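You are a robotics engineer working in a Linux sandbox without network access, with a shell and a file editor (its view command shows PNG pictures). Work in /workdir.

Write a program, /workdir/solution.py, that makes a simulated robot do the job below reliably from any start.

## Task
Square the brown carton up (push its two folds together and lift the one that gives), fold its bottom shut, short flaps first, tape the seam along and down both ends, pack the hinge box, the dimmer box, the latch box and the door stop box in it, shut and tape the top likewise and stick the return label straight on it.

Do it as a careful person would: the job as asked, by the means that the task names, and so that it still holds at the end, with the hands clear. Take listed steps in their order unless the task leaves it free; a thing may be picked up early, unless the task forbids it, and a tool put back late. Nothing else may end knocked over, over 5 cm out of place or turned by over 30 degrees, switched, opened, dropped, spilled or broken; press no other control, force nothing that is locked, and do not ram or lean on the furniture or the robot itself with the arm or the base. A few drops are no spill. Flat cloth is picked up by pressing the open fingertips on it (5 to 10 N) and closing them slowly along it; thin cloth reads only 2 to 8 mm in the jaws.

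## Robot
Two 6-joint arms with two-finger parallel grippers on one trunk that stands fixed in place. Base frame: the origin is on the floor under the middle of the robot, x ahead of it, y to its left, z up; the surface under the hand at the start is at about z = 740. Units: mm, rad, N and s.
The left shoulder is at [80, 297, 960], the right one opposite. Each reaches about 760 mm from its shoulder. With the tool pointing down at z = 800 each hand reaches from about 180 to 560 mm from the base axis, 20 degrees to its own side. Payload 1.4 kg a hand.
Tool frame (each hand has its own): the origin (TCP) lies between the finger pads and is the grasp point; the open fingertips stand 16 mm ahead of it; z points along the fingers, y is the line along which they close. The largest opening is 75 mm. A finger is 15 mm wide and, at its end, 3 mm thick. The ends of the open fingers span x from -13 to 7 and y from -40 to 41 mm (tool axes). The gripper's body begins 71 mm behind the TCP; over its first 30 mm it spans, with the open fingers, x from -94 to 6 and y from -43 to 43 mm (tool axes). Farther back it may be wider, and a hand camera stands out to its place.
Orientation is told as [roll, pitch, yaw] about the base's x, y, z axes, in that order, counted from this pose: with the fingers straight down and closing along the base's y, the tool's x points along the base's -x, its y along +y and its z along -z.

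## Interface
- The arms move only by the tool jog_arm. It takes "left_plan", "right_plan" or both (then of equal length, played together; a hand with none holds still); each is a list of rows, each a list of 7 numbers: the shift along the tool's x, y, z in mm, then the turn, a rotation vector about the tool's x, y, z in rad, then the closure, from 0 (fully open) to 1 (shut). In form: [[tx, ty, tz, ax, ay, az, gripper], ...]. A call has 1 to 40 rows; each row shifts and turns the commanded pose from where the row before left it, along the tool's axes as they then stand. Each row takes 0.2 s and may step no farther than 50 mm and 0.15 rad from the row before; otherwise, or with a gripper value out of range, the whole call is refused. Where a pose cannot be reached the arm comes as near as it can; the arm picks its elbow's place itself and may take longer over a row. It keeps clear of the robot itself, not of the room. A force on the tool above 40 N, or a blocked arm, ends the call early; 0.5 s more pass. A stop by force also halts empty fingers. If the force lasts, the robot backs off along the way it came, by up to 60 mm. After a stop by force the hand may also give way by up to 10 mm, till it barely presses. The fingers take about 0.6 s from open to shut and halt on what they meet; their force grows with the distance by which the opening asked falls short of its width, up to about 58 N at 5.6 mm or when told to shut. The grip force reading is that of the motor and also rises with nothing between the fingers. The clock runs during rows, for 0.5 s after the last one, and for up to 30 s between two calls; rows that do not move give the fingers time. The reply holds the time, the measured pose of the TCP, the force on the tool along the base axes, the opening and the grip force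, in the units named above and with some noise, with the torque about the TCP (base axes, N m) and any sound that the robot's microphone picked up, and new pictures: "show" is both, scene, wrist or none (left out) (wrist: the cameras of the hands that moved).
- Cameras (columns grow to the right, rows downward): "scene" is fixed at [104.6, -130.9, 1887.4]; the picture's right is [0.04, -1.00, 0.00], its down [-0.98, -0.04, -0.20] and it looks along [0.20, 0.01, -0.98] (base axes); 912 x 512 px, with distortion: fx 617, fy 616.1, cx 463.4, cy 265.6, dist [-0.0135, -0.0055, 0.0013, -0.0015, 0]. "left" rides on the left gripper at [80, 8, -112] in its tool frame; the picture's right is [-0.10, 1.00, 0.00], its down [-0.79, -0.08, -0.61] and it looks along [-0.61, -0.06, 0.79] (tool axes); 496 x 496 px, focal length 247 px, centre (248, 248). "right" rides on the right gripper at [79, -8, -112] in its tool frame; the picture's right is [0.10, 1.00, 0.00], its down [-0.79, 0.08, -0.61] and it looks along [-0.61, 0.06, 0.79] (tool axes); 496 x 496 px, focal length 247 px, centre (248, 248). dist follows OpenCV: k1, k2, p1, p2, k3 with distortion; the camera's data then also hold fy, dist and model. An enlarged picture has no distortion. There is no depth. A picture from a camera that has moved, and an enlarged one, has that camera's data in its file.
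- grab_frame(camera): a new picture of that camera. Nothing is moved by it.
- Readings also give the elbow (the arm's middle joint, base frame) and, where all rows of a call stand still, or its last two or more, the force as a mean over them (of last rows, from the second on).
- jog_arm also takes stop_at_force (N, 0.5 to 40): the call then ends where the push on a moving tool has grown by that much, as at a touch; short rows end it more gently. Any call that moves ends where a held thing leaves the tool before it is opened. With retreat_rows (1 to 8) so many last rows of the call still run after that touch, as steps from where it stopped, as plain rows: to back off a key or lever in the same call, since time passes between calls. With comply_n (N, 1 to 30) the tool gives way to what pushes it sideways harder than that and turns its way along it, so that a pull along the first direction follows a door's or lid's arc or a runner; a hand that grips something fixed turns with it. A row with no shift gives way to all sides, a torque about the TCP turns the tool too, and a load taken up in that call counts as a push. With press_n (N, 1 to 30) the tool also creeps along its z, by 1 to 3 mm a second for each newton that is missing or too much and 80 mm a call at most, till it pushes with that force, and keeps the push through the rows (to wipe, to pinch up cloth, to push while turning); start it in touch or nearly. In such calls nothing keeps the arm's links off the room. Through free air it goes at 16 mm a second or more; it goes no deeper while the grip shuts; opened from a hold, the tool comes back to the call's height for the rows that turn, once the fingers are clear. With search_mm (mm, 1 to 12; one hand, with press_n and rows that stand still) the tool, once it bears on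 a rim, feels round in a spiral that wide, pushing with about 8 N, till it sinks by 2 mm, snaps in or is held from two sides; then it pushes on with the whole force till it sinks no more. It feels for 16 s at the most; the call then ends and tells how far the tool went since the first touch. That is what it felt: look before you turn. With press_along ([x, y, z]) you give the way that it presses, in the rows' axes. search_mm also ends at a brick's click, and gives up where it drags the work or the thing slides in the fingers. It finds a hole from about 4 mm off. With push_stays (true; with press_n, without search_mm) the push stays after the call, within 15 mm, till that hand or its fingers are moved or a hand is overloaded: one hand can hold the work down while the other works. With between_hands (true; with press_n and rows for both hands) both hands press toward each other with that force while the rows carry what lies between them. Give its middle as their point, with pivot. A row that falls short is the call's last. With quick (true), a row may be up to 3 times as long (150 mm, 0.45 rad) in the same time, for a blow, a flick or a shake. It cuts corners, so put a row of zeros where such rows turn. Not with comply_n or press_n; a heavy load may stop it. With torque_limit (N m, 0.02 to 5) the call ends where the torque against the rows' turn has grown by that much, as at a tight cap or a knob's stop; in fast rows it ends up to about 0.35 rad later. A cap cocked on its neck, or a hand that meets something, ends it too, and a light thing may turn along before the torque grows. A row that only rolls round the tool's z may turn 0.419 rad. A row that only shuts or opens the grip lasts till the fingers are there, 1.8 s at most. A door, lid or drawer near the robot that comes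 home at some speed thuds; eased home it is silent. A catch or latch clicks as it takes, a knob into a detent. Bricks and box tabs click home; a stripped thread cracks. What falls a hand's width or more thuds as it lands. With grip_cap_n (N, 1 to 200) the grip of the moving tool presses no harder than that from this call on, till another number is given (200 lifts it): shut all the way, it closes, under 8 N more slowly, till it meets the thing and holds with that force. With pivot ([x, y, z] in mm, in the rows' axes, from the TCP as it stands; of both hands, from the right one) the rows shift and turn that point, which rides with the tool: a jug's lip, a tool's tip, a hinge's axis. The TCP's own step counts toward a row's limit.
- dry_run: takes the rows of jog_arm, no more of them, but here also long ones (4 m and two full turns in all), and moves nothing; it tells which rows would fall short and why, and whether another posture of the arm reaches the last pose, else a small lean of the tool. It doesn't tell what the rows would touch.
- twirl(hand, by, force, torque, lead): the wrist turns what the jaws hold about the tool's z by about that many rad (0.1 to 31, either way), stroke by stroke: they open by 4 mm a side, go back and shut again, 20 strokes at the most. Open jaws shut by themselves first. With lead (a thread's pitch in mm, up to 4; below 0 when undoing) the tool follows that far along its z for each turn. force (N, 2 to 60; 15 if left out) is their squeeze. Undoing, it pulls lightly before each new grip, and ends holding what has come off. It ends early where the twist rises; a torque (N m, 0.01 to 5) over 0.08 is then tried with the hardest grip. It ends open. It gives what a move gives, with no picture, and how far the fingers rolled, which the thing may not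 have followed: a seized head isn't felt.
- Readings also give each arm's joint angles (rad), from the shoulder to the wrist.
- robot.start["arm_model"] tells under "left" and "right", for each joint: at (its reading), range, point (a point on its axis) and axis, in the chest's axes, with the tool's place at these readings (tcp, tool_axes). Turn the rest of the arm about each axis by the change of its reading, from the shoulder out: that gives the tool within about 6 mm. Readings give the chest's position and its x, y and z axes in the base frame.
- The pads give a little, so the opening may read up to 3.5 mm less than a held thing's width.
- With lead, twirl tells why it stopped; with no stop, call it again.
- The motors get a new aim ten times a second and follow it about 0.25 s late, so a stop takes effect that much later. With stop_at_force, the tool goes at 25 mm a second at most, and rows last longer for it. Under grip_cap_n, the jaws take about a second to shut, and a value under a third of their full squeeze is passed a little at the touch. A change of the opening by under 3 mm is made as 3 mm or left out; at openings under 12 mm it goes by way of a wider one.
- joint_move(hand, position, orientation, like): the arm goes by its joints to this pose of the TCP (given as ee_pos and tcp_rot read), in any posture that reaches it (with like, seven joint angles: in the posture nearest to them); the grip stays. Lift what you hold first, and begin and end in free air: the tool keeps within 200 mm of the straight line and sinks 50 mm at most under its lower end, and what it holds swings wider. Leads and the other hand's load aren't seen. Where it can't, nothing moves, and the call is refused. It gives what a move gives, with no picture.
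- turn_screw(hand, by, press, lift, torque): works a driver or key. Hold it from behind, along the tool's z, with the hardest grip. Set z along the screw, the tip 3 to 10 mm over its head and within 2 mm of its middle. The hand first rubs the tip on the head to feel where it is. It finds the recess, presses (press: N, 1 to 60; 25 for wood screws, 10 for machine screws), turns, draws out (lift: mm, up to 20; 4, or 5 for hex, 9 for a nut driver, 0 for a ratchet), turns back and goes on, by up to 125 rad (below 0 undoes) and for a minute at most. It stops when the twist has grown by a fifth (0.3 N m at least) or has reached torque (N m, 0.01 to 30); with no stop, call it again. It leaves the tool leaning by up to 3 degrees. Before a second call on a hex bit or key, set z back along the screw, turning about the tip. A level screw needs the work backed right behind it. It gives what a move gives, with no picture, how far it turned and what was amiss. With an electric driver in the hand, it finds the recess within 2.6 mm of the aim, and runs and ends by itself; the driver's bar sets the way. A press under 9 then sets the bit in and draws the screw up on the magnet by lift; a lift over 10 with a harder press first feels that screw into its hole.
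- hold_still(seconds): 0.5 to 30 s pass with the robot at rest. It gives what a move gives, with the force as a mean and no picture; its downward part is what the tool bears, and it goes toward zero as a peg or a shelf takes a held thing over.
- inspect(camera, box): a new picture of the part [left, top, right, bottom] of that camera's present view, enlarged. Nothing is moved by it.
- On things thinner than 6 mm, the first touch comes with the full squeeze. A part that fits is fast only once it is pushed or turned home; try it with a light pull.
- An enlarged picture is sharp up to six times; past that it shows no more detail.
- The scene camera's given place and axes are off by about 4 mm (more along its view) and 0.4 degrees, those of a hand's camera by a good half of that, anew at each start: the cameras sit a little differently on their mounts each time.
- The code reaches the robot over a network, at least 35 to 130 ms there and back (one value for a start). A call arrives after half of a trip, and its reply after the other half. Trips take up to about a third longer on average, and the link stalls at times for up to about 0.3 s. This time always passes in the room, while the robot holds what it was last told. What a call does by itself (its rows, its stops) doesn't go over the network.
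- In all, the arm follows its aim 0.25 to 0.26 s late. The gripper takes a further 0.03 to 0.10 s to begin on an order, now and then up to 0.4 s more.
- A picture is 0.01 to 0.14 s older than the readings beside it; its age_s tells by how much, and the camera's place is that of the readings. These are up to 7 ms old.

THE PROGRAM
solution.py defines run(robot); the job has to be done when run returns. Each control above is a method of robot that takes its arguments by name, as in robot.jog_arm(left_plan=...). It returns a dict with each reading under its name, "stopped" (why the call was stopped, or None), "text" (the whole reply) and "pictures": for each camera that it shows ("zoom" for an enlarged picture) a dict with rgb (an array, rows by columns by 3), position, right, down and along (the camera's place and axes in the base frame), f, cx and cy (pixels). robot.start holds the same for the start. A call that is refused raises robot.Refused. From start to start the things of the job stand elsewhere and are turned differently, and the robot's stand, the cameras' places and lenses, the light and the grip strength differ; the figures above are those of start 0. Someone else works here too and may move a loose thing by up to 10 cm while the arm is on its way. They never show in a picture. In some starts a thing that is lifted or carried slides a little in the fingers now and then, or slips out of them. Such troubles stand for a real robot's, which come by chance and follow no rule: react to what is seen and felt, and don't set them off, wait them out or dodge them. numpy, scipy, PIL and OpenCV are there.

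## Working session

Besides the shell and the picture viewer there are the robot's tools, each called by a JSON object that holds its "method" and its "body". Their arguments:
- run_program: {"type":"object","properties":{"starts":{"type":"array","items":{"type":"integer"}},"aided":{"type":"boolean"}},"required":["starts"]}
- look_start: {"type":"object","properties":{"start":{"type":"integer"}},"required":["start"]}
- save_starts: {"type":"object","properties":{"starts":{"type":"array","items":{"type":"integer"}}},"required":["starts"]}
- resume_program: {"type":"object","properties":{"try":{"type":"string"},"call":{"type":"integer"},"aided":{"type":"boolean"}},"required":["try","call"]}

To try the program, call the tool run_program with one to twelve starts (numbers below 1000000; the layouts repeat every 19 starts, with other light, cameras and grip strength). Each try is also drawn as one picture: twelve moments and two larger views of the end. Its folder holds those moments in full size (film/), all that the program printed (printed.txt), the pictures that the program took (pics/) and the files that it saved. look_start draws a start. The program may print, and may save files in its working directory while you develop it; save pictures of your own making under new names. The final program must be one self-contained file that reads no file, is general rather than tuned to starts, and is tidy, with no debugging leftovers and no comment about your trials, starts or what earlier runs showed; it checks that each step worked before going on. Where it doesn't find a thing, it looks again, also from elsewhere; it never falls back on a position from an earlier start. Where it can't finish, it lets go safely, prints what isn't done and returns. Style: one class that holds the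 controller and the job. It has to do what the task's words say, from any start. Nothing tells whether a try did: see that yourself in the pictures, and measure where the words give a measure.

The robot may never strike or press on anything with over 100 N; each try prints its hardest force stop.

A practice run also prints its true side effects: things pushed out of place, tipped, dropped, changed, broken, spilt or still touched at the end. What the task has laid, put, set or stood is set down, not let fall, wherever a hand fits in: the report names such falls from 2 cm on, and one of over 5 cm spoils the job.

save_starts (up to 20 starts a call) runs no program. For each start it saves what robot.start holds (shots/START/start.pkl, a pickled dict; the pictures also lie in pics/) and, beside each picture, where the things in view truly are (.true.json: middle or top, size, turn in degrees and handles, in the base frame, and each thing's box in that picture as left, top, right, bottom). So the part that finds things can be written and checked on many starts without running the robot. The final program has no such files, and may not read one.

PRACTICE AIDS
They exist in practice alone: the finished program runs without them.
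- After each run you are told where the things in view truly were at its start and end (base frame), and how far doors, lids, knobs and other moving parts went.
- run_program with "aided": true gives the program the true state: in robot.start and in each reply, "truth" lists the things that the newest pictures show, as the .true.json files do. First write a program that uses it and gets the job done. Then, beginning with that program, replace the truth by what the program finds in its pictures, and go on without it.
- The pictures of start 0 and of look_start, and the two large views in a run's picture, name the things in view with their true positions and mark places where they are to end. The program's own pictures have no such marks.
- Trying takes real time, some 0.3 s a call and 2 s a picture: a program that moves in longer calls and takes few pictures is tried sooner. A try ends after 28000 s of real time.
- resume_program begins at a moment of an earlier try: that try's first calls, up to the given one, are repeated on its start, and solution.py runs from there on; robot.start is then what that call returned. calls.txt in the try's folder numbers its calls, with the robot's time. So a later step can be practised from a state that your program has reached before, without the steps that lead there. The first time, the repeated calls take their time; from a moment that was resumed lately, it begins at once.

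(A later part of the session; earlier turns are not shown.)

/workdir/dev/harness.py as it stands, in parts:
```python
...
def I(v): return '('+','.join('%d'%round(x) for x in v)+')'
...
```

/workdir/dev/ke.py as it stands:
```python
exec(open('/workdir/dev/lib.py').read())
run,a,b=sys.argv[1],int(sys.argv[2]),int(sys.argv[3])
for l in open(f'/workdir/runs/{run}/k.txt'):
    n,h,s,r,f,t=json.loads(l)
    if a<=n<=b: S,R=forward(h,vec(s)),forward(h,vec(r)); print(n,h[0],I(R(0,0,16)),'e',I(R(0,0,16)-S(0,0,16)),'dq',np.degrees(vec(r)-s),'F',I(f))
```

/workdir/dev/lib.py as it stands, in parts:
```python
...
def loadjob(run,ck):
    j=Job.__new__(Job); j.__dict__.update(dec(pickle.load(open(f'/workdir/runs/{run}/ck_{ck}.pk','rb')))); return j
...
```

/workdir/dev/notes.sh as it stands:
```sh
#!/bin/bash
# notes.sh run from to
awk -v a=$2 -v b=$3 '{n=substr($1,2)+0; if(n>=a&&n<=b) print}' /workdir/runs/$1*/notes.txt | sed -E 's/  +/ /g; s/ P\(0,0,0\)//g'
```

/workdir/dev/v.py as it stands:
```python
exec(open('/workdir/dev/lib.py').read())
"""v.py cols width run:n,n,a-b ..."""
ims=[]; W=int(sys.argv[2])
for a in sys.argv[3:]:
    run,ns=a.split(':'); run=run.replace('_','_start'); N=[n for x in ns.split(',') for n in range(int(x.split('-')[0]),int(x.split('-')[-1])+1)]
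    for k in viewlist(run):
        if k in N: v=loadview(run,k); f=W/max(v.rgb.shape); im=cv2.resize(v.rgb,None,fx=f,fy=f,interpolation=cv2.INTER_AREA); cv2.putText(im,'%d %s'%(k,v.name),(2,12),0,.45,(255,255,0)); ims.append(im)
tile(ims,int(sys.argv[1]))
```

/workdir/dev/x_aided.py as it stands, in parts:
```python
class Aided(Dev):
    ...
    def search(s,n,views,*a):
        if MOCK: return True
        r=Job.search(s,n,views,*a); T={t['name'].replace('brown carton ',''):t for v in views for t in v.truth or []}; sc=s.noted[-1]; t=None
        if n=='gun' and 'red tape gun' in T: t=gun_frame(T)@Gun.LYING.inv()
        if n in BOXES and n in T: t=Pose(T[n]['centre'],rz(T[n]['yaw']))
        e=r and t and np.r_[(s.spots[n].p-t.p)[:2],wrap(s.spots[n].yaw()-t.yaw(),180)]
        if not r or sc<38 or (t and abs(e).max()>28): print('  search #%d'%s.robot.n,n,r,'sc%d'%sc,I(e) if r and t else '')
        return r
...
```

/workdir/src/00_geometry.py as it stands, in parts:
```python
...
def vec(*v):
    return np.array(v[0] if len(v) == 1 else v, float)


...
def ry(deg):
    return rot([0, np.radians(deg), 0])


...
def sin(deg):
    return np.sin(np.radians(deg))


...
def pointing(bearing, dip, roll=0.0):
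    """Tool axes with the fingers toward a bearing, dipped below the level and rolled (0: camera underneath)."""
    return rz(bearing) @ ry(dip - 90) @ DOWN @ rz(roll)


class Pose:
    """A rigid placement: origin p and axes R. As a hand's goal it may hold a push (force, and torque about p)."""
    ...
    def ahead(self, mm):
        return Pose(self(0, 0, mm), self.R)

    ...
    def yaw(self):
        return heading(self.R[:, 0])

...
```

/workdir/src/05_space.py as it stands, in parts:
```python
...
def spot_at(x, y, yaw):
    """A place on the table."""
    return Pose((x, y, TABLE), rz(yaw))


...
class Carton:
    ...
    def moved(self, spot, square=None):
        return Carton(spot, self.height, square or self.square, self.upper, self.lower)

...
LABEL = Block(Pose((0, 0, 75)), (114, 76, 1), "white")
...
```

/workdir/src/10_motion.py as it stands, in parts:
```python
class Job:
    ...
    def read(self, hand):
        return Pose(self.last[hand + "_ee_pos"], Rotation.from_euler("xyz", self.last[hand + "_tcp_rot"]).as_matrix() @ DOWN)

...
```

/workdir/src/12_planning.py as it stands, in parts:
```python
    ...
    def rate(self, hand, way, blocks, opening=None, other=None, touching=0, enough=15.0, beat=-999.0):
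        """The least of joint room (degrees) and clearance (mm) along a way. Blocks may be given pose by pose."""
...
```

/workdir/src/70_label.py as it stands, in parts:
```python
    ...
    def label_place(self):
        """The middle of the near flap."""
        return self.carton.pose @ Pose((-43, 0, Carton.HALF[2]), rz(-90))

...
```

View /tmp/m.png

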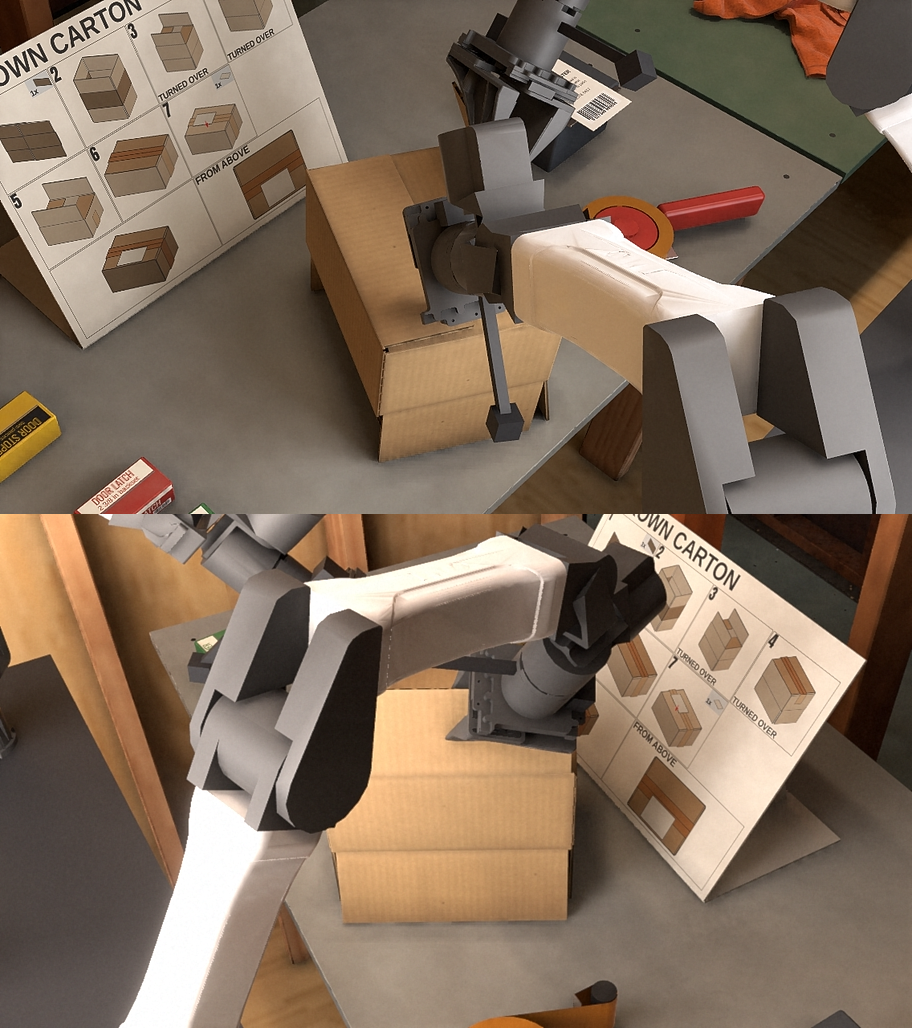

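```bash
cd /workdir && cat > dev/near.py <<'E'
import glob,re,sys
for f in sorted(x for a in sys.argv[1:] for x in glob.glob('runs/%s*/notes.txt'%a)):
    cur=[]
    for l in open(f):
        m=re.match(r'#(\d+) near (\d+).*\|l e\(([^)]*)\).*\|r e\(([^)]*)\)',l)
        if ' turned' in l: t=re.search(r'[fB][bt]f=-\d\d',l)[0]+' '+re.search(r'\(\d+,-?\d+,\d+\) -?[\d.]+|$',l[60:])[0]
        if m and int(m[2]) in (16,26,38,64): cur.append('%s:l(%s)r(%s)'%(m[2],m[3].rsplit(',',1)[0],m[4]))
        if cur and (' pin' in l or 'TROU' in l): print(f[5:17],t,' '.join(cur),' '.join(re.findall(r'[fB][bt]f=-?(?:1\d|[3-9]) ',l)),re.search(r'\(\d+,-?\d+,\d+\) -?[\d.]+|$',l[60:])[0]); cur=[]
E
python3 dev/near.py 080; dev/notes.sh 080_start9 218 257 | cut -c1-170
```

```text
080_start10/ fbf=-23 (388,-89,876) -41.0 16:l(1,2)r(-1,-2,0) 26:l(2,3)r(-1,-3,0) 38:l(2,3)r(2,1,-2) 64:l(3,2)r(1,-1,-3)  (389,-89,876) -41.0
080_start10/ Btf=-16 (502,42,792) -42.0 16:l(0,0)r(-1,-5,-3) 26:l(0,0)r(0,-3,-4) 38:l(0,0)r(2,-1,-8) 64:l(0,0)r(-1,-6,-7)  (502,42,792) -42.0
080_start13/ fbf=-23 (401,-87,876) -33.0 16:l(1,2)r(-1,-2,-3) 26:l(3,4)r(-2,-4,-1) 38:l(3,3)r(0,-1,-4) 64:l(2,2)r(-2,-4,-6) Btf=3  (403,-85,876) -33.0
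080_start13/ Btf=-16 (499,57,792) -35.0 16:l(0,-1)r(-2,-5,-2) 26:l(0,-1)r(0,-3,-3) 38:l(0,-1)r(1,-1,-7) 64:l(0,0)r(-2,-6,-6)  (499,57,792) -35.0
080_start15/ fbf=-30 (432,-83,876) -33.0 16:l(-1,0)r(0,-2,-3) 26:l(3,3)r(-1,-4,-13) 38:l(3,4)r(-5,-9,-7) 64:l(9,13)r(-9,-13,7) Btf=16  (459,-61,874) -28.0
080_start16/ fbf=-22 (409,-88,876) -33.0 16:l(2,3)r(0,-3,-5) 26:l(2,3)r(0,-3,-4) 38:l(3,3)r(0,-2,-5) 64:l(3,2)r(-1,-4,-6)  (411,-87,876) -33.0
080_start16/ Btf=-15 (506,58,792) -34.0 16:l(-1,-1)r(-2,-7,-6) 26:l(-1,-1)r(1,-3,-7) 38:l(-1,0)r(1,-3,-9) 64:l(0,0)r(-1,-7,-8)  (506,58,792) -34.0
080_start17/ fbf=-30 (395,-95,876) -35.0 16:l(0,1)r(1,-2,-7) 26:l(2,3)r(0,-4,-6) 38:l(7,4)r(-4,-10,-16) 64:l(11,13)r(-10,-18,4) Btf=18  fbf=16  (421,-73,874) -32.0
080_start2/n fbf=-31 (427,6,876) -28.0 16:l(0,1)r(0,0,-5) 26:l(1,2)r(1,-4,-13) 38:l(2,3)r(-3,-10,-8) 64:l(7,12)r(-5,-14,9) Btf=14  (447,29,874) -23.0
080_start5/n fbf=-31 (397,-51,876) -35.0 16:l(1,2)r(-1,-1,-4) 26:l(2,2)r(-2,-3,-4) 38:l(2,2)r(-1,-2,-6) 64:l(2,3)r(-2,-5,-6)  (399,-50,876) -34.0
080_start9/n fbf=-23 (413,-69,876) -34.0 16:l(2,3)r(1,-3,-3) 26:l(2,3)r(0,-5,-1) 38:l(2,3)r(3,-1,-3) 64:l(1,1)r(2,-3,-5)  (414,-68,876) -34.0
#220 pin |l e(-3,2,-1) P(0,0,-18) w44 |r e(1,-1,-3) w36 Bbf=90 fbf=90 lbf=90 lw=87 rbf=90 (414,-68,876) -34.0
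#225 search gun 0 [ 399.1 -272.9 58.9] 58.2 |l e(-3,2,-1) P(0,0,-18) w44 |r e(2,-4,1) w55
#234 held [-2. -1. -0.3 0.7 -2.3 -0.6] 62.8 |l e(-3,2,-1) P(0,0,-18) w44 |r e(-4,-4,-7) w22
#236 carton 0 [442.2 -4.9 55.4 90. ] 72.4 |l e(-3,2,-1) P(0,0,-18) w44 |r e(-4,-4,-7) w22
#236 carton #236 (442,-5,55) sq89 sc72 err(-18,16,-1,2) (90,90,90,90) (0,0,0,0)
#237 roll -149.5 6 [ -7.7 -142.8 -6.7] |l e(-1,0,0) P(0,0,-18) w44 |r e(-10,-3,-13) w22
#238 roll -140.5 6 [ -3.7 -137.1 2.7] |l e(0,0,1) P(0,0,-18) w44 |r e(-5,-1,-3) P(0,0,1) w22
#239 roll -136.5 6 [ -2.3 -135.4 2.8] |l e(0,0,0) P(0,0,-18) w44 |r e(-2,-1,-3) P(0,0,1) w22
#240 roll -132.5 6 [ -2.5 -130.4 4.8] |l e(2,1,0) P(1,-1,-18) w44 |r e(-3,-1,-1) P(-1,1,1) w22
#241 roll -131.5 6 [ -2.3 -127.6 4.7] |l e(2,1,2) P(2,-1,-18) w44 |r e(-5,0,-1) P(-4,3,1) w22
#242 roll -131.5 6 [ -0.7 -125.6 4.6] |l e(2,1,2) P(2,-2,-18) w44 |r e(-5,3,-1) P(-5,5,1) w22
#243 roll -131.5 15 [ 0.5 -126.9 13.5] |l e(1,-1,2) P(2,-2,-18) w44 |r e(-4,3,-2) P(-4,4,2) w22
#244 roll -131.5 24 [ 1.4 -126.7 26.5] |l e(1,-1,2) P(2,-2,-18) w44 |r e(-3,4,3) P(-4,4,2) w22
#245 roll -131.5 33 [ 1.3 -126.8 33.7] |l e(1,-1,2) P(1,-1,-18) w44 |r e(-3,4,1) P(-4,4,2) w22
#246 roll -131.5 39 [ 1.2 -126.9 38.8] |l e(0,-1,1) P(1,-1,-18) w44 |r e(-3,4,0) P(-4,4,2) w22
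#247 roll -131.5 42 [ 1.2 -127.9 45.9] |l e(0,-1,0) P(1,-1,-18) w44 |r e(-2,3,4) P(-4,3,2) w22
#248 roll -131.5 43 [ 1.1 -131.4 46.1] |l e(-2,0,-1) P(-1,0,-18) w44 |r e(1,1,3) P(-1,1,2) w22
#249 roll -131.5 54 [ 2.6 -132.1 55.1] |l e(-1,-1,-2) P(-1,1,-18) w44 |r e(2,2,1) P(0,1,1) w22
#250 roll -131.5 66 [ 4.3 -133.4 73.8] |l e(-1,0,-2) P(-1,1,-18) w44 |r e(4,2,8) P(0,0,2) w22
#251 roll -128.5 70.2 [ 1.8 -131.4 72.6] |l e(-1,0,-2) P(-1,1,-18) w44 |r e(3,0,2) P(0,0,1) w22
#252 roll -118.5 69.2 [ -2.4 -124.8 66.1] |l e(0,1,-1) P(0,1,-18) w44 |r e(4,-6,-3) w22
#253 roll -114 64.2 [ -1.2 -121.8 67.7] |l e(0,0,0) P(0,0,-18) w44 |r e(6,-5,3) w22
#254 roll -113 64.2 [ -3.4 -123.3 62.1] |l e(0,2,0) P(0,0,-18) w44 |r e(7,-9,-2) P(-1,1,-3) w22
#255 roll -112 64.2 [ -23.3 -126.7 31.9] |l e(-1,-1,1) P(0,0,-18) w44 |r e(-1,-28,-32) P(-1,1,-7) w22
#255 TROUBLE the right hand was held back |l e(-1,-1,1) P(0,0,-18) w44 |r e(-1,-28,-32) P(-1,1,-7) w22 Bbf=90 fbf=90 lbf=90 lw=87 rbf=90 (413,-70,877) -34.0
```

```bash
cd /workdir && cat src/70_label.py; dev/notes.sh 080_start16 755 782 | cut -c1-200; python3 dev/ke.py 080_start16 775 781 | grep " r "; grep -a "^#7\(79\|80\)" runs/080_start16/log.txt | cut -c1-500
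```

```text
    # ---- the label

    @staticmethod
    def hanging(place, bend):
        """The label, from where it is pinched: flat in its first third, and bending down from there."""
        parts, edge = [], place @ Pose((-5, 0, 0))
        for turn in (0, bend, bend / 4):
            edge = edge @ Pose(R=ry(turn)) @ Pose((38, 0, 0))
            parts.append(Block(edge @ Pose((-19, 0, 0)), (38, 76, 0.6), "white"))
        return parts

    def label_place(self):
        """The middle of the near flap."""
        return self.carton.pose @ Pose((-43, 0, Carton.HALF[2]), rz(-90))

    def swivel(self, spot):
        """Turn the shut carton to the left, with a push on each long wall."""
        stages, ways = [self.carton.moved(self.carton.spot.toward(spot, t)) for t in np.linspace(0, 1, 7)], {}
        for k, hand in enumerate(HANDS, 2):
            def way(lean):
                walls = [(stages[0], 22, 85), (stages[0], 22, 25), *[(c, 3, 25) for c in stages], (stages[-1], 22, 25), (stages[-1], 22, 85)]
                return [tip_at(c.wall(k)[0](gap, 85, up), self.astride(hand, c.wall(k)[0], lean)) for c, gap, up in walls]

            ways[hand] = way(*self.choose(hand, way, product((20, 32, 8, 44, -5)), self.blocks("carton", *BOXES), 0, enough=8, what="a turn"))
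        self.approach_carton(**{h: (ways[h][0], 0) for h in HANDS})
        self.move(**ways, speed=50, spin=20)
        self.put_carton(stages[-1])

    def stick_label(self):
        """Take the label by its free end, lay it on the near flap from the other end on, and press it down with the left hand."""
        top, blocks = self.label_place(), self.blocks("label") + self.things["label"][1:]

        def picking(hold, dip):
            pinch = self.spots["label"] @ LABEL.pose @ Pose((-52, 0, 2), ry(dip))
            return [(pinch @ hold).ahead(-38), pinch @ hold, pinch @ hold + self.spots["label"].R @ vec(-25, 0, 75)]

        def laying(hold, dip):
            heights = (95, 66, 52, 38, 25, 33 * sin(dip))
            return [top @ Pose((57 - np.sqrt(108 ** 2 - min(up, 60) ** 2), 0, up), ry(dip)) @ hold for up in heights]

        def pressing(bearing, dip, roll, x=36, up=3):
            return tip_at(top(x, 0, up), pointing(bearing, dip, roll))

        def plan(roll, bearing):
            hold = Pose(R=pointing(bearing, 0, roll))
            found = [self.best(dips, lambda dip, beat: self.rate("right", way(hold, dip), blocks, 24, touching=45, beat=beat), 5)
                     for way, dips in ((picking, (20, 26, 32, 40, 48, 56)), (laying, (20, 26, 32, 40)))]
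            other, around = self.balls("right", laying(hold, found[1][0])[-1], 24), self.blocks("carton")
            found.append(self.best(product((-50, -20, -80, 10), (50, 65, 38), (0, 90, -90)),
                                   lambda style, beat: self.rate("left", [pressing(*style), pressing(*style, 50, 60)], around, 0, other, beat=beat), 8))
            return hold, *zip(*found)

        plans = (plan(*option) for option in product((90, -90), (0, 12, -12, 24, -24)))
        (hold, (steep, dip, style), rooms), room = self.best(plans, lambda plan, _: min(plan[2]), 5)
        self.note("label", steep, dip, style, rooms)
        self.need(room > -3, "the hands have no room for the label")
        before = picking(hold, steep)[0]
        self.travel("right", before, 24)
        self.need(self.find("label") < 12, "the label was moved")
        self.travel("right", before, 24)
        _, pinch, lifted = picking(hold, steep)
        self.settle(within=1.5, right=pinch)
        self.jaws("right", 0, grip_cap_n=200)
        self.go("right", lifted, speed=40)
        self.note("lifted")
        self.need(self.width("right") > 0.05, "the label was missed")
        self.watch("left", top(0, 0, 70), facing=unit(UP + top.R[:, 0]))
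        self.held["right"] = placed(hold.inv(), chain((30, 0, 0, 30), (80, 0, -15, 38), 3))
        self.travel("right", laying(hold, dip)[0] + 25 * UP, speed=150)
        self.settle(within=1.5, right=laying(hold, dip)[0])
        tool, views = self.at("right"), self.screened(self.views_of(top(0, 0, 70), 130))
        x, score = fit(views, lambda x: self.hanging(tool @ hold.inv() @ Pose((*x[:2], 0), rz(x[2])), x[3]), [(0, 0, 0, 18)], (5, 5, 6, 12), 16)
        self.note("hanging", x, score * 100)
        self.held["right"] = None
        x *= score > 0.35
        way = laying(Pose((*x[:2], 0), rz(x[2])).inv() @ hold, dip)
        trim = self.settle(within=1.2, right=way[0])["right"]
        self.travel("left", pressing(*style, 75, 70), 0)
        for pose in way[1:]:
            self.go("right", pose + trim, speed=30, rest=1)
            self.note("lay")
        self.go("left", pressing(*style, 36, 15), speed=60)
        self.dab(pressing(*style))
        self.jaws("right", 10)
        self.note("opened")
        back = top.R @ vec(-45, 0, 3)
        self.go("right", [way[-1] + back, way[-1] + back + 60 * UP], speed=40)
        self.note("away")
        self.watch("right", top.p)
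        for x in (0, -38):
            self.go("left", [self.aim("left").ahead(0) + 22 * UP, pressing(*style, x, 25)], speed=60)
            self.dab(pressing(*style, x))
        self.go("left", [self.aim("left").ahead(0), self.raised("left", 50)], speed=60)

    def dab(self, pose):
        self.go("left", [pose, pose.pushing(-9 * UP, pose(0, 0, 16))], speed=50, rest=4)
        self.note("dab")

    def labelled(self):
        """Whether the label is seen lying straight on the carton."""
        self.see_carton()
        top = self.label_place()
        x, score = fit(self.screened(self.views_of(top.p, 150)), lambda x: [Block(top @ Pose((*x[:2], 0.5), rz(x[2])), LABEL.size, "white")],
                       [(0, 0, 0)], (20, 20, 15))
        self.note("labelled", x, score * 100)
        if score > 0.4 and abs(x[2]) > 8:
            print("The label lies %.0f degrees askew." % abs(x[2]))
        return score > 0.4
#756 carton 0 [449.8 -17.9 56.3 90.4] 69.1 |l e(1,0,-1) w75 |r e(1,-1,-3) w75
#756 carton #756 (450,-18,56) sq90 sc69 err(-8,8,0,-2) (90,90,90,90) (90,90,90,90)
#761 carton 0 [448. -21.7 56.8 90.5] 74.1 |l e(0,0,0) w0 |r e(-1,-2,1) w0
#761 carton #761 (448,-22,57) sq90 sc74 err(-12,7,1,-2) (90,90,90,90) (90,90,90,90)
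#767 carton 0 [451.1 -27.3 94.8 90.5] 76.0 |l e(2,1,1) w75 |r e(0,1,2) w75
#767 carton #767 (451,-27,95) sq90 sc76 err(-3,13,0,-2) (90,90,90,90) (90,90,90,90)
#770 labelled [0. 0. 0.] -48.5 |l e(2,1,1) w75 |r e(0,1,2) w75
#770 label 56 40 [-80 50 0] [ 7.1 8.5 14.4] |l e(2,1,1) w75 |r e(0,1,2) w75
#774 search label 0 [ 306.9 -449.1 -25.9] 93.9 |l e(2,1,1) w75 |r e(1,3,3) w24
#779 TROUBLE a hand met too much resistance |l e(0,0,0) w75 |r e(0,0,0) w0 Btf=90 fbf=90 ftf=90 ltf=90 lw=87 rtf=90 (453,63,792) 5.0
775 r (286,-433,821) e (3,1,6) dq [ 0.7 -1.7 -0.   0.7  0.7  0.1] F (-4,3,6)
776 r (287,-434,820) e (5,0,10) dq [ 1.4 -1.6 -0.  -0.3  2.2  0.6] F (-5,8,12)
777 r (287,-435,819) e (8,-2,13) dq [ 1.2 -2.2 -0.3 -0.1  2.2  0.3] F (-7,9,12)
778 r (287,-435,819) e (11,-3,16) dq [ 1.2 -2.3 -0.4 -0.9  2.6  0.2] F (-7,8,14)
781 r (299,-443,840) e (0,0,0) dq [-0.1 -0.3  0.3 -0.3 -0.3 -0.3] F (0,5,5)
#779 jog_arm {'right_plan': 4, 'grip_cap_n': 200} | time: 985.3 left_ee_pos: [350.8, 247.9, 1024.3] left_tcp_rot: [0.071, -0.792, -1.243] left_force: [-0.2, 0.3, 0.0] left_mean force: [1.63, -0.05, 0.96] left_ft_torque: [0.01, 0.04, 0.01] left_grip_width: 74.6 left_grasp_force: 0.0 left_joint angles: [-0.105, -0.157, 0.0, 1.881, 1.103, 0.827, -1.196] left_elbow: [38.9, 298.0, 1221.0] right_ee_pos: [290.2, -434.6, 850.1] right_tcp_rot: [-0.839, 0.185, 0.944] right_force: [4.4, 2.2, -0.6] right_me
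#780 inspect {'camera': 'scene', 'box': [275, 137, 668, 357]} | 2.31 times; it has an f, cx and cy of its own
```

```bash
cd /workdir && sed -n '/^class Gun/,$p' src/05_space.py; sed -n '1,/^def arm_balls/p' src/05_space.py | grep -n "FINGER\|PALM" ; grep -h " label [0-9]" runs/07[2-8]*/notes.txt runs/080*/notes.txt | cut -c1-70; grep -h "label" /tmp/mock_*.txt | sed -E 's/^== ([0-9]+).*(label.*)/\1 \2/' ; python3 dev/v.py 3 420 080_16:772-774,780
```

```text
class Gun:
    """The tape gun. Its frame lies in the roller: x away from the handle, y to the roll's side, z up when it lies."""

    ROLLER = 12.0
    LYING = Pose((105, -60, 29))  # from the spot under its roll
    FOREHAND = LYING @ Pose((-205, 34, -3), ry(-25) @ DOWN)
    BACKHAND = LYING @ Pose((-184, 34, -3), ry(-15) @ rz(180) @ DOWN)
    BALLS = np.vstack([chain((-280, 34, 0, 16), (-176, 34, 0, 16), 6), chain((0, 0, -16, 13), (0, 0, 16, 13), 3), [(-35, 20, 0, 27)],
                       [(-107 + 27 * cos(a), 60 + 27 * sin(a), 0, 29) for a in range(0, 360, 60)]])

    @staticmethod
    def blocks(place):
        return [Block(place @ Pose((-230, 34, 0)), (128, 24, 30)), Block(place @ Pose((-26, 14, 0)), (76, 52, 54))] + [
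            Block(place @ Pose((-107, 60, 0), rz(turn)), (104, 43, 58)) for turn in (0, 45, 90, 135)]

    @staticmethod
    def parts(place):
        """The handle, the tape on its way to the roller, the roll and its hub, as they look."""
        return [Block(place @ Pose((-229, 34, 0)), (128, 24, 30), "red"), Block(place @ Pose((-34, 39, 0), rz(-62)), (102, 1, 48), "tape")] + [
            Block(place @ Pose((-105, 60, 0), rz(turn)), (across, across * 0.158, height), colour)
            for across, height, colour in ((106, 48, "tape"), (71, 49, "red")) for turn in range(0, 180, 18)]

    @staticmethod
    def upright(tilt):
        """Its axes when it is drawn along +y with the handle leaning ahead."""
        return rx(-tilt) @ vec((0, 0, -1), (0, -1, 0), (-1, 0, 0))


class Shape:
    """How a thing looks, what room it takes and how it is carried, all from its spot on the table. Its patch (colour, height
    and size) gives it away, and it is gripped across its first part."""

    def __init__(self, looks, patch, yaws, room=None, balls=None, weight=1.5, middle=(0, 0, 15), squeeze=22):
        self.looks, self.patch, self.yaws, self.room = looks, patch, yaws, room or looks
        self.balls = looks[0].balls(14) if balls is None else balls
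        self.width, self.weight, self.middle, self.squeeze = looks[0].size[1], weight, middle, squeeze

    def parts(self, spot):
        return [Block(spot @ b.pose, b.size, b.colour) for b in self.looks]

    def blocks(self, spot):
        return [Block(spot @ b.pose, b.size) for b in self.room]


def box_shapes(size, colour):
    """A box lying flat, on its side and on its end."""
    return [Shape([Block(Pose((0, 0, size[c] / 2)), (size[a], size[b], size[c]), colour)], (colour, size[c] / 2, 70), range(0, 180, 36))
            for a, b, c in ((0, 1, 2), (0, 2, 1), (1, 2, 0))]


def leaflet(thickness):
    return [Block(Pose((-67, 0, 0), ry(26.8)) @ Pose((thickness / 2, 0, 148.5)), (thickness, 420, 297), "white")]


BOXES = {"hinge box": box_shapes((95, 52, 28), "blue"), "dimmer box": box_shapes((100, 54, 38), "green"),
         "latch box": box_shapes((90, 45, 32), "red"), "door stop box": box_shapes((85, 50, 34), "yellow")}
LABEL = Block(Pose((0, 0, 75)), (114, 76, 1), "white")
SHAPES = {"leaflet": [Shape(leaflet(1), ("white", 133, 200), (0, -30, 30), leaflet(40))],
          "gun": [Shape(Gun.parts(Gun.LYING), ("tape", 30, 110), range(0, 360, 45), Gun.blocks(Gun.LYING),
                        placed(Gun.LYING, Gun.BALLS), 3.4, (-20, -15, 29), 200)],
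          "label": [Shape([LABEL, Block(Pose((26, 0, 37)), (118, 120, 74))], ("white", 75, 90), (0, -30, 30))], **BOXES,
          "carton": [Shape(Carton(Pose(), None, 2).blocks(), ("card", 5, 220), (0, -30, 30))]}


23:FINGER = np.vstack([chain((4, 1.5, 13, 3), (3, 3, -6, 4), 4), chain((-5, 1.5, 13, 3), (-17, 3, -6, 4), 4),
26:PALM = np.vstack([chain((-80, y, -76, 19), (0, y, -76, 19), 4) for y in (-28, 0, 28)]
#23 search label 760 [ 306.2 -544.1   22.9] 87.1 |l e(-1,-2,1) P(0,0,0
#23 search label 760 [ 518.  -342.4   13.2] 91.7 |l e(-6,-3,0) P(0,0,0
#23 search label 760 [ 625.6 -309.7    5.2] 85.5 |l e(1,0,-1) P(0,0,0)
#23 search label 760 [ 533.  -353.8  -10.2] 88.0 |l e(1,0,-1) P(0,0,0)
#23 search label 760 [ 444.9 -434.5   18.3] 94.2 |l e(0,0,0) P(0,0,0) 
#23 search label 760 [ 491.4 -418.9   -5. ] 88.6 |l e(1,1,1) P(0,0,0) 
#723 label 26 32 [-50  50   0] [15.   5.5 15. ] |l e(1,-1,-4) P(0,0,0)
#727 search label 0 [ 490.8 -419.    -5.2] 91.2 |l e(1,-1,-4) P(0,0,0)
#752 label 26 32 [-50  50   0] [15.   5.5 15. ] |l e(3,-1,-3) P(0,0,0)
#756 search label 0 [ 492.9 -406.8   -8.6] -43.5 |l e(3,-1,-3) P(0,0,0
#759 search label 160 [ 340.8 -280.8    5.1] 12.1 |l e(3,-1,-3) P(0,0,
#768 search label 760 [685.4 141.6  24.2] 29.6 |l e(0,0,-2) P(0,0,0) w
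#780 label 40 32 [-50  50   0] [-0.5  5.5 14.9] |l e(2,0,-2) P(0,0,0) 
#784 search label 0 [678.  160.9  11.5] 3.4 |l e(2,0,-2) P(0,0,0) w75 
#787 search label 160 [677.9 161.   11.5] 3.1 |l e(2,0,-2) P(0,0,0) w7
#797 search label 760 [670.   34.  -36.3] 23.5 |l e(0,-2,-2) P(0,0,0) 
#23 search label 760 [ 560.7 -421.8  -10. ] 87.8 |l e(2,0,0) P(0,0,0) 
#23 search label 760 [ 441.8 -420.4  -19. ] 91.1 |l e(1,0,0) P(0,0,0) 
#23 search label 760 [ 535.6 -435.3    9.1] 90.7 |l e(2,1,-2) P(0,0,0)
#23 search label 760 [ 552.3 -463.3    3.7] 90.8 |l e(1,1,0) P(0,0,0) 
#23 search label 760 [ 360.3 -460.    16.5] 92.6 |l e(0,0,-1) P(0,0,0)
#23 search label 760 [ 588.7 -384.7   -0.5] 87.9 |l e(3,0,-2) P(0,0,0)
#23 search label 760 [ 307.5 -447.8  -25.7] 87.8 |l e(3,1,-2) P(0,0,0)
#23 search label 760 [ 548.  -471.5    1.3] 87.7 |l e(1,1,2) P(0,0,0) 
#23 search label 760 [ 502.6 -400.2   17.3] 92.8 |l e(1,0,-1) P(0,0,0)
#23 search label 760 [ 305.3 -544.1   22.8] 87.5 |l e(-1,-2,1) P(0,0,0
#812 label 20 32 [-50  50   0] [ 9.5  5.5 15. ] |l e(4,-3,0) P(0,0,0) 
#816 search label 0 [ 308.4 -544.3   22.8] 87.6 |l e(4,-3,0) P(0,0,0) 
#23 search label 760 [ 359.8 -460.6   16.5] 93.0 |l e(0,0,-1) P(0,0,0)
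#798 label 48 32 [-50  50   0] [15.   5.5 13.4] |l e(1,1,-2) P(0,0,0) 
#802 search label 0 [ 362.1 -464.1   16.5] 93.2 |l e(1,0,-2) P(0,0,0) 
#23 search label 760 [ 518.2 -342.2   13.2] 92.1 |l e(-4,-2,0) P(0,0,0
#23 search label 760 [ 532.8 -353.6  -10.3] 88.7 |l e(1,-1,-1) P(0,0,0
#23 search label 760 [ 444.2 -434.1   18.3] 93.8 |l e(0,1,0) P(0,0,0) 
#789 label 20 32 [-50  50   0] [15.   5.5 15. ] |l e(0,0,0) P(0,0,0) w
#793 search label 0 [ 444.2 -435.    18.4] 90.3 |l e(0,0,0) P(0,0,0) w
#23 search label 760 [ 503.5 -400.1   17.3] 93.0 |l e(1,0,-2) P(0,0,0)
#23 search label 760 [ 559.7 -420.9  -10. ] 86.3 |l e(2,0,0) P(0,0,0) 
#23 search label 760 [ 518.  -342.3   13.2] 92.1 |l e(-5,-2,0) P(0,0,0
#23 search label 760 [ 532.8 -353.8  -10.3] 87.8 |l e(1,0,-1) P(0,0,0)
#23 search label 760 [ 305.3 -544.4   22.9] 86.7 |l e(-1,-2,0) P(0,0,0
#23 search label 760 [ 517.9 -342.3   13.2] 92.5 |l e(-4,-2,0) P(0,0,0
#23 search label 760 [ 532.8 -354.3  -10.4] 88.8 |l e(0,0,0) P(0,0,0) 
#23 search label 760 [ 491.1 -419.2   -5.1] 88.9 |l e(1,1,1) P(0,0,0) 
#23 search label 760 [ 459.2 -397.2    1.2] 92.7 |l e(2,1,0) P(0,0,0) 
#23 search label 760 [ 502.2 -401.    17.2] 93.6 |l e(1,0,-2) P(0,0,0)
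#23 search label 760 [ 305.2 -544.1   22.8] 87.4 |l e(-1,-3,1) P(0,0,0
#23 search label 760 [ 518.3 -341.8   13.2] 92.2 |l e(-5,-2,0) P(0,0,0
#23 search label 760 [ 502.3 -401.1   17.2] 93.6 |l e(1,0,-2) P(0,0,0)
#23 search label 760 [ 560.6 -422.1  -10. ] 87.4 |l e(1,-1,0) P(0,0,0)
#23 search label 760 [ 442.  -420.6  -18.9] 92.1 |l e(1,0,0) P(0,0,0) 
#760 label 40 32 [-50  50   0] [ 9.   5.5 13.4] |l e(0,4,2) P(0,0,0) w
#764 search label 0 [ 441.1 -421.5  -19.2] 92.0 |l e(0,4,2) P(0,0,0) w
#23 search label 760 [ 535.8 -435.4    9.1] 90.1 |l e(2,1,-2) P(0,0,0)
#815 label 20 32 [-50  50   0] [15.   5.5 13.4] |l e(0,0,-2) P(0,0,0) 
#819 search label 0 [ 535.1 -435.1    9.3] 80.7 |l e(0,0,-2) P(0,0,0) 
#23 search label 760 [ 552.2 -463.3    3.8] 90.8 |l e(0,0,0) P(0,0,0) 
#23 search label 760 [ 589.4 -385.    -0.5] 89.1 |l e(2,0,-2) P(0,0,0)
#23 search label 760 [ 502.7 -400.7   17.3] 93.0 |l e(2,0,-2) P(0,0,0)
#23 search label 760 [ 560.3 -421.9  -10.1] 87.5 |l e(1,0,0) P(0,0,0) 
#733 label 20 32 [-50  50   0] [12.   5.5 13.9] |l e(1,-1,-3) P(0,0,0)
#737 search label 0 [ 561.6 -420.3  -10.2] 86.3 |l e(1,0,-3) P(0,0,0) 
#23 search label 760 [ 551.9 -463.5    3.7] 90.5 |l e(0,0,0) P(0,0,0) 
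#807 label 20 32 [-50  50   0] [15.   5.5 14.5] |l e(5,-1,2) P(0,0,0) 
#811 search label 0 [ 554.1 -465.5    3.8] 85.5 |l e(5,-1,2) P(0,0,0) 
#23 search label 760 [ 588.8 -385.2   -0.6] 88.4 |l e(2,1,-2) P(0,0,0)
#23 search label 760 [ 307.6 -448.1  -25.7] 87.7 |l e(4,0,-1) P(0,0,0)
#770 label 56 40 [-80  50   0] [ 7.1  8.5 14.4] |l e(2,1,1) P(0,0,0) w
#774 search label 0 [ 306.9 -449.1  -25.9] 93.9 |l e(2,1,1) P(0,0,0) w
#791 label 56 40 [-80  50   0] [ 7.   8.5 14.3] |l e(2,2,0) P(0,0,0) w
#795 search label 0 [ 330.5 -460.4  -25.4] -37.4 |l e(2,2,0) P(0,0,0) 
#798 search label 160 [ 251.8 -390.    57.7] -19.5 |l e(2,2,0) P(0,0,0
#807 search label 760 [646.2 143.3 -39.9] 46.2 |l e(-3,-3,-3) P(0,0,0)
#819 label 20 40 [-50  50   0] [-19.5   3.8  12.8] |l e(2,-3,0) P(0,0,
#23 search label 760 [ 547.3 -471.7    1.3] 87.6 |l e(0,0,2) P(0,0,0) 
#23 search label 760 [ 517.9 -342.5   13.2] 92.4 |l e(-4,-2,0) P(0,0,0
#23 search label 760 [ 533.  -353.9  -10.3] 88.0 |l e(1,0,-1) P(0,0,0)
#23 search label 760 [ 502.7 -400.6   17.2] 93.1 |l e(1,0,-2) P(0,0,0)
0 label 20 32 [-50  50   0] [ 9.8  5.5 15. ]']
1 label 20 32 [-50  50   0] [15.   5.5 15. ]']
10 label 20 32 [-50  50   0] [12.2  5.5 15. ]']
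11 label 40 32 [-50  50   0] [ 9.   5.5 15. ]']
12 label 20 32 [-50  50   0] [15.   5.5 15. ]']
13 label 20 32 [-50  50   0] [15.   5.5 15. ]']
14 label 48 32 [-50  50   0] [15.   5.5 15. ]']
15 label 20 32 [-50  50   0] [15.   5.5 15. ]']
16 label 56 40 [-80  50   0] [ 7.   8.5 15. ]']
17 label 20 32 [-50  50   0] [15.   5.5 15. ]']
2 label 20 32 [-50  50   0] [15.   5.5 15. ]']
3 label 20 32 [-50  50   0] [15.   5.5 15. ]']
4 label 20 32 [-50  50   0] [15.   5.5 15. ]']
5 label 26 32 [-50  50   0] [15.   5.5 15. ]']
6 label 20 32 [-50  50   0] [15.   5.5 15. ]']
7 label 26 32 [-50  50   0] [15.   5.5 15. ]']
8 label 26 32 [-50  50   0] [ 8.9  5.5 15. ]']
9 label 20 32 [-50  50   0] [15.   5.5 15. ]']
```

View /tmp/m.png

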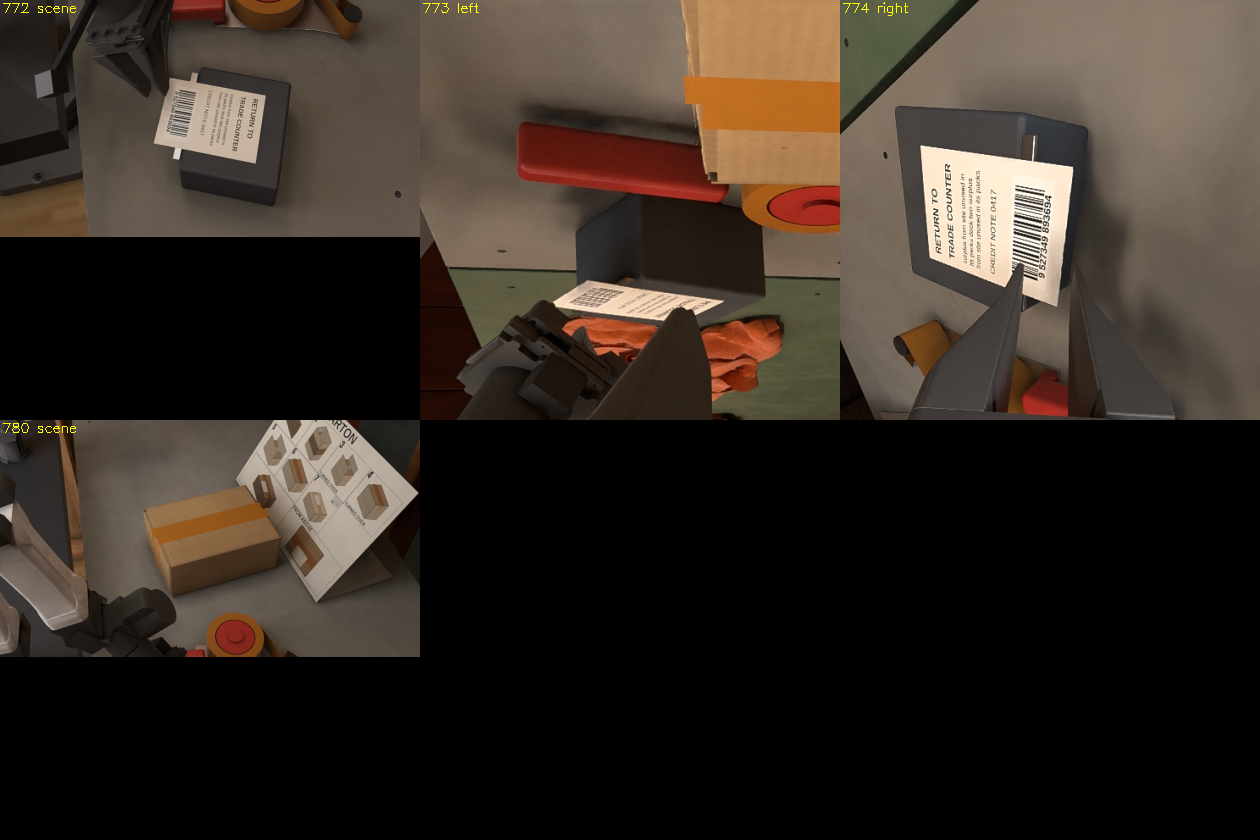

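```bash
cd /workdir && cat > /tmp/t.py <<'E'
exec(open('/workdir/dev/lib.py').read())
for run in ('080_start16','074_start14','078_start11'):
  self=j=loadjob(run,'home'); 
  j.carton=j.carton.moved(spot_at(450,-25,96))
  top, blocks = self.label_place(), self.blocks("label") + self.things["label"][1:]
  print(run,I(j.spots['label'].p),round(j.spots['label'].yaw()))
  def picking(hold, dip):
            pinch = self.spots["label"] @ LABEL.pose @ Pose((-52, 0, 2), ry(dip))
            return [(pinch @ hold).ahead(-30), pinch @ hold, pinch @ hold + self.spots["label"].R @ vec(-15, 0, 60)]
  def laying(hold, dip):
            heights = (95, 66, 52, 38, 25, 33 * sin(dip))
            return [top @ Pose((57 - np.sqrt(108 ** 2 - min(up, 60) ** 2), 0, up), ry(dip)) @ hold for up in heights]
  for roll,b in product((90,-90),(-48,-36,-24,-12,0,12,24,36,48,60)):
      hold=Pose(R=pointing(b,0,roll))
      a=[round(j.rate('right',picking(hold,d),blocks,24,touching=45)) for d in (12,20,26,32,40,48,56)]; l=[round(j.rate('right',laying(hold,d),blocks,24,touching=45)) for d in (20,26,32,40)]
      if max(a)>-8 and max(l)>-15: print(roll,b,a,l)
E
python3 /tmp/t.py
```

```text
080_start16 (308,-448,740) -26
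90 0 [-160, -86, -67, -29, -22, -12, -4] [-6, 0, 6, 7]
90 12 [-52, -28, -33, -17, -10, -9, -1] [-9, -3, 2, 9]
90 24 [-42, -30, -29, -21, -8, -1, 5] [-9, -5, -2, 4]
90 36 [-15, -30, -36, -26, -9, 4, 2] [-13, -7, -5, -2]
90 48 [-15, -27, -35, -28, -11, -5, -8] [-11, -9, -8, -7]
90 60 [-15, -9, -6, -6, -8, -13, -16] [-12, -9, -8, -7]
-90 -36 [-37, -30, -36, -26, -9, 4, 2] [-20, -20, -18, -12]
-90 -24 [-55, -37, -35, -28, -11, 4, 11] [-20, -14, -6, 1]
-90 -12 [-159, -85, -64, -20, -8, 0, 7] [-14, -4, 2, 9]
-90 0 [-154, -157, -112, -68, -12, -4, 4] [-6, 0, 6, 12]
-90 12 [-151, -152, -154, -85, -20, -9, -1] [-5, 1, 8, 15]
-90 24 [-164, -71, -43, -40, -24, -10, -2] [-9, 1, 7, 15]
074_start14 (360,-461,740) 16
90 -24 [-24, -13, -1, 3, 11, 15, 15] [-9, -11, -14, -15]
90 -12 [-14, -15, -19, -13, -2, 12, 15] [-5, 1, 1, -2]
90 0 [-5, -2, -4, -6, 1, 15, 15] [-6, 0, 6, 8]
90 12 [9, 15, 15, 15, 15, 15, 15] [-9, -3, 2, 9]
90 24 [-1, 14, 15, 15, 15, 13, 11] [-9, -5, -2, 4]
90 36 [-18, -9, -3, 1, 7, 4, 2] [-13, -7, -5, -2]
-90 -36 [-86, -78, -69, -54, -24, -7, -8] [-20, -20, -18, -12]
-90 24 [-5, -23, -34, -43, -53, -61, -61] [-9, 1, 7, 15]
078_start11 (442,-421,740) -19
90 -24 [-49, -27, 1, 6, 12, 15, 15] [-9, -13, -16, -17]
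90 -12 [-54, -31, -9, 2, 9, 15, 15] [-5, 1, -1, -4]
90 0 [-49, -32, -12, 4, 10, 15, 15] [-6, 0, 6, 5]
90 12 [-45, -33, -10, 10, 15, 15, 15] [-9, -3, 2, 9]
90 24 [-39, -27, -2, 15, 15, 13, 11] [-9, -5, -2, 4]
90 36 [-2, 13, 11, 9, 7, 4, 2] [-13, -7, -5, -2]
90 48 [-2, 2, 4, 2, -1, -5, -8] [-11, -9, -8, -7]
90 60 [-13, -9, -6, -6, -8, -13, -16] [-12, -9, -8, -7]
-90 -36 [-10, -7, -5, -2, 2, 4, 2] [-20, -20, -18, -12]
-90 -24 [-11, 0, 5, 10, 15, 13, 11] [-20, -14, -6, 1]
-90 -12 [-30, -9, 9, 12, 15, 15, 15] [-14, -4, 2, 9]
-90 0 [-46, -31, -3, 5, 11, 15, 15] [-6, 0, 6, 12]
-90 12 [-54, -31, -7, 2, 9, 15, 15] [-5, 1, 8, 15]
-90 24 [-49, -32, -10, 4, 10, 15, 15] [-9, 1, 7, 15]
-90 36 [-51, -27, -6, 11, 12, 11, 12] [-13, -3, 6, 13]
-90 48 [-35, -11, -8, -10, -10, -9, -7] [-9, -2, 4, 11]
```

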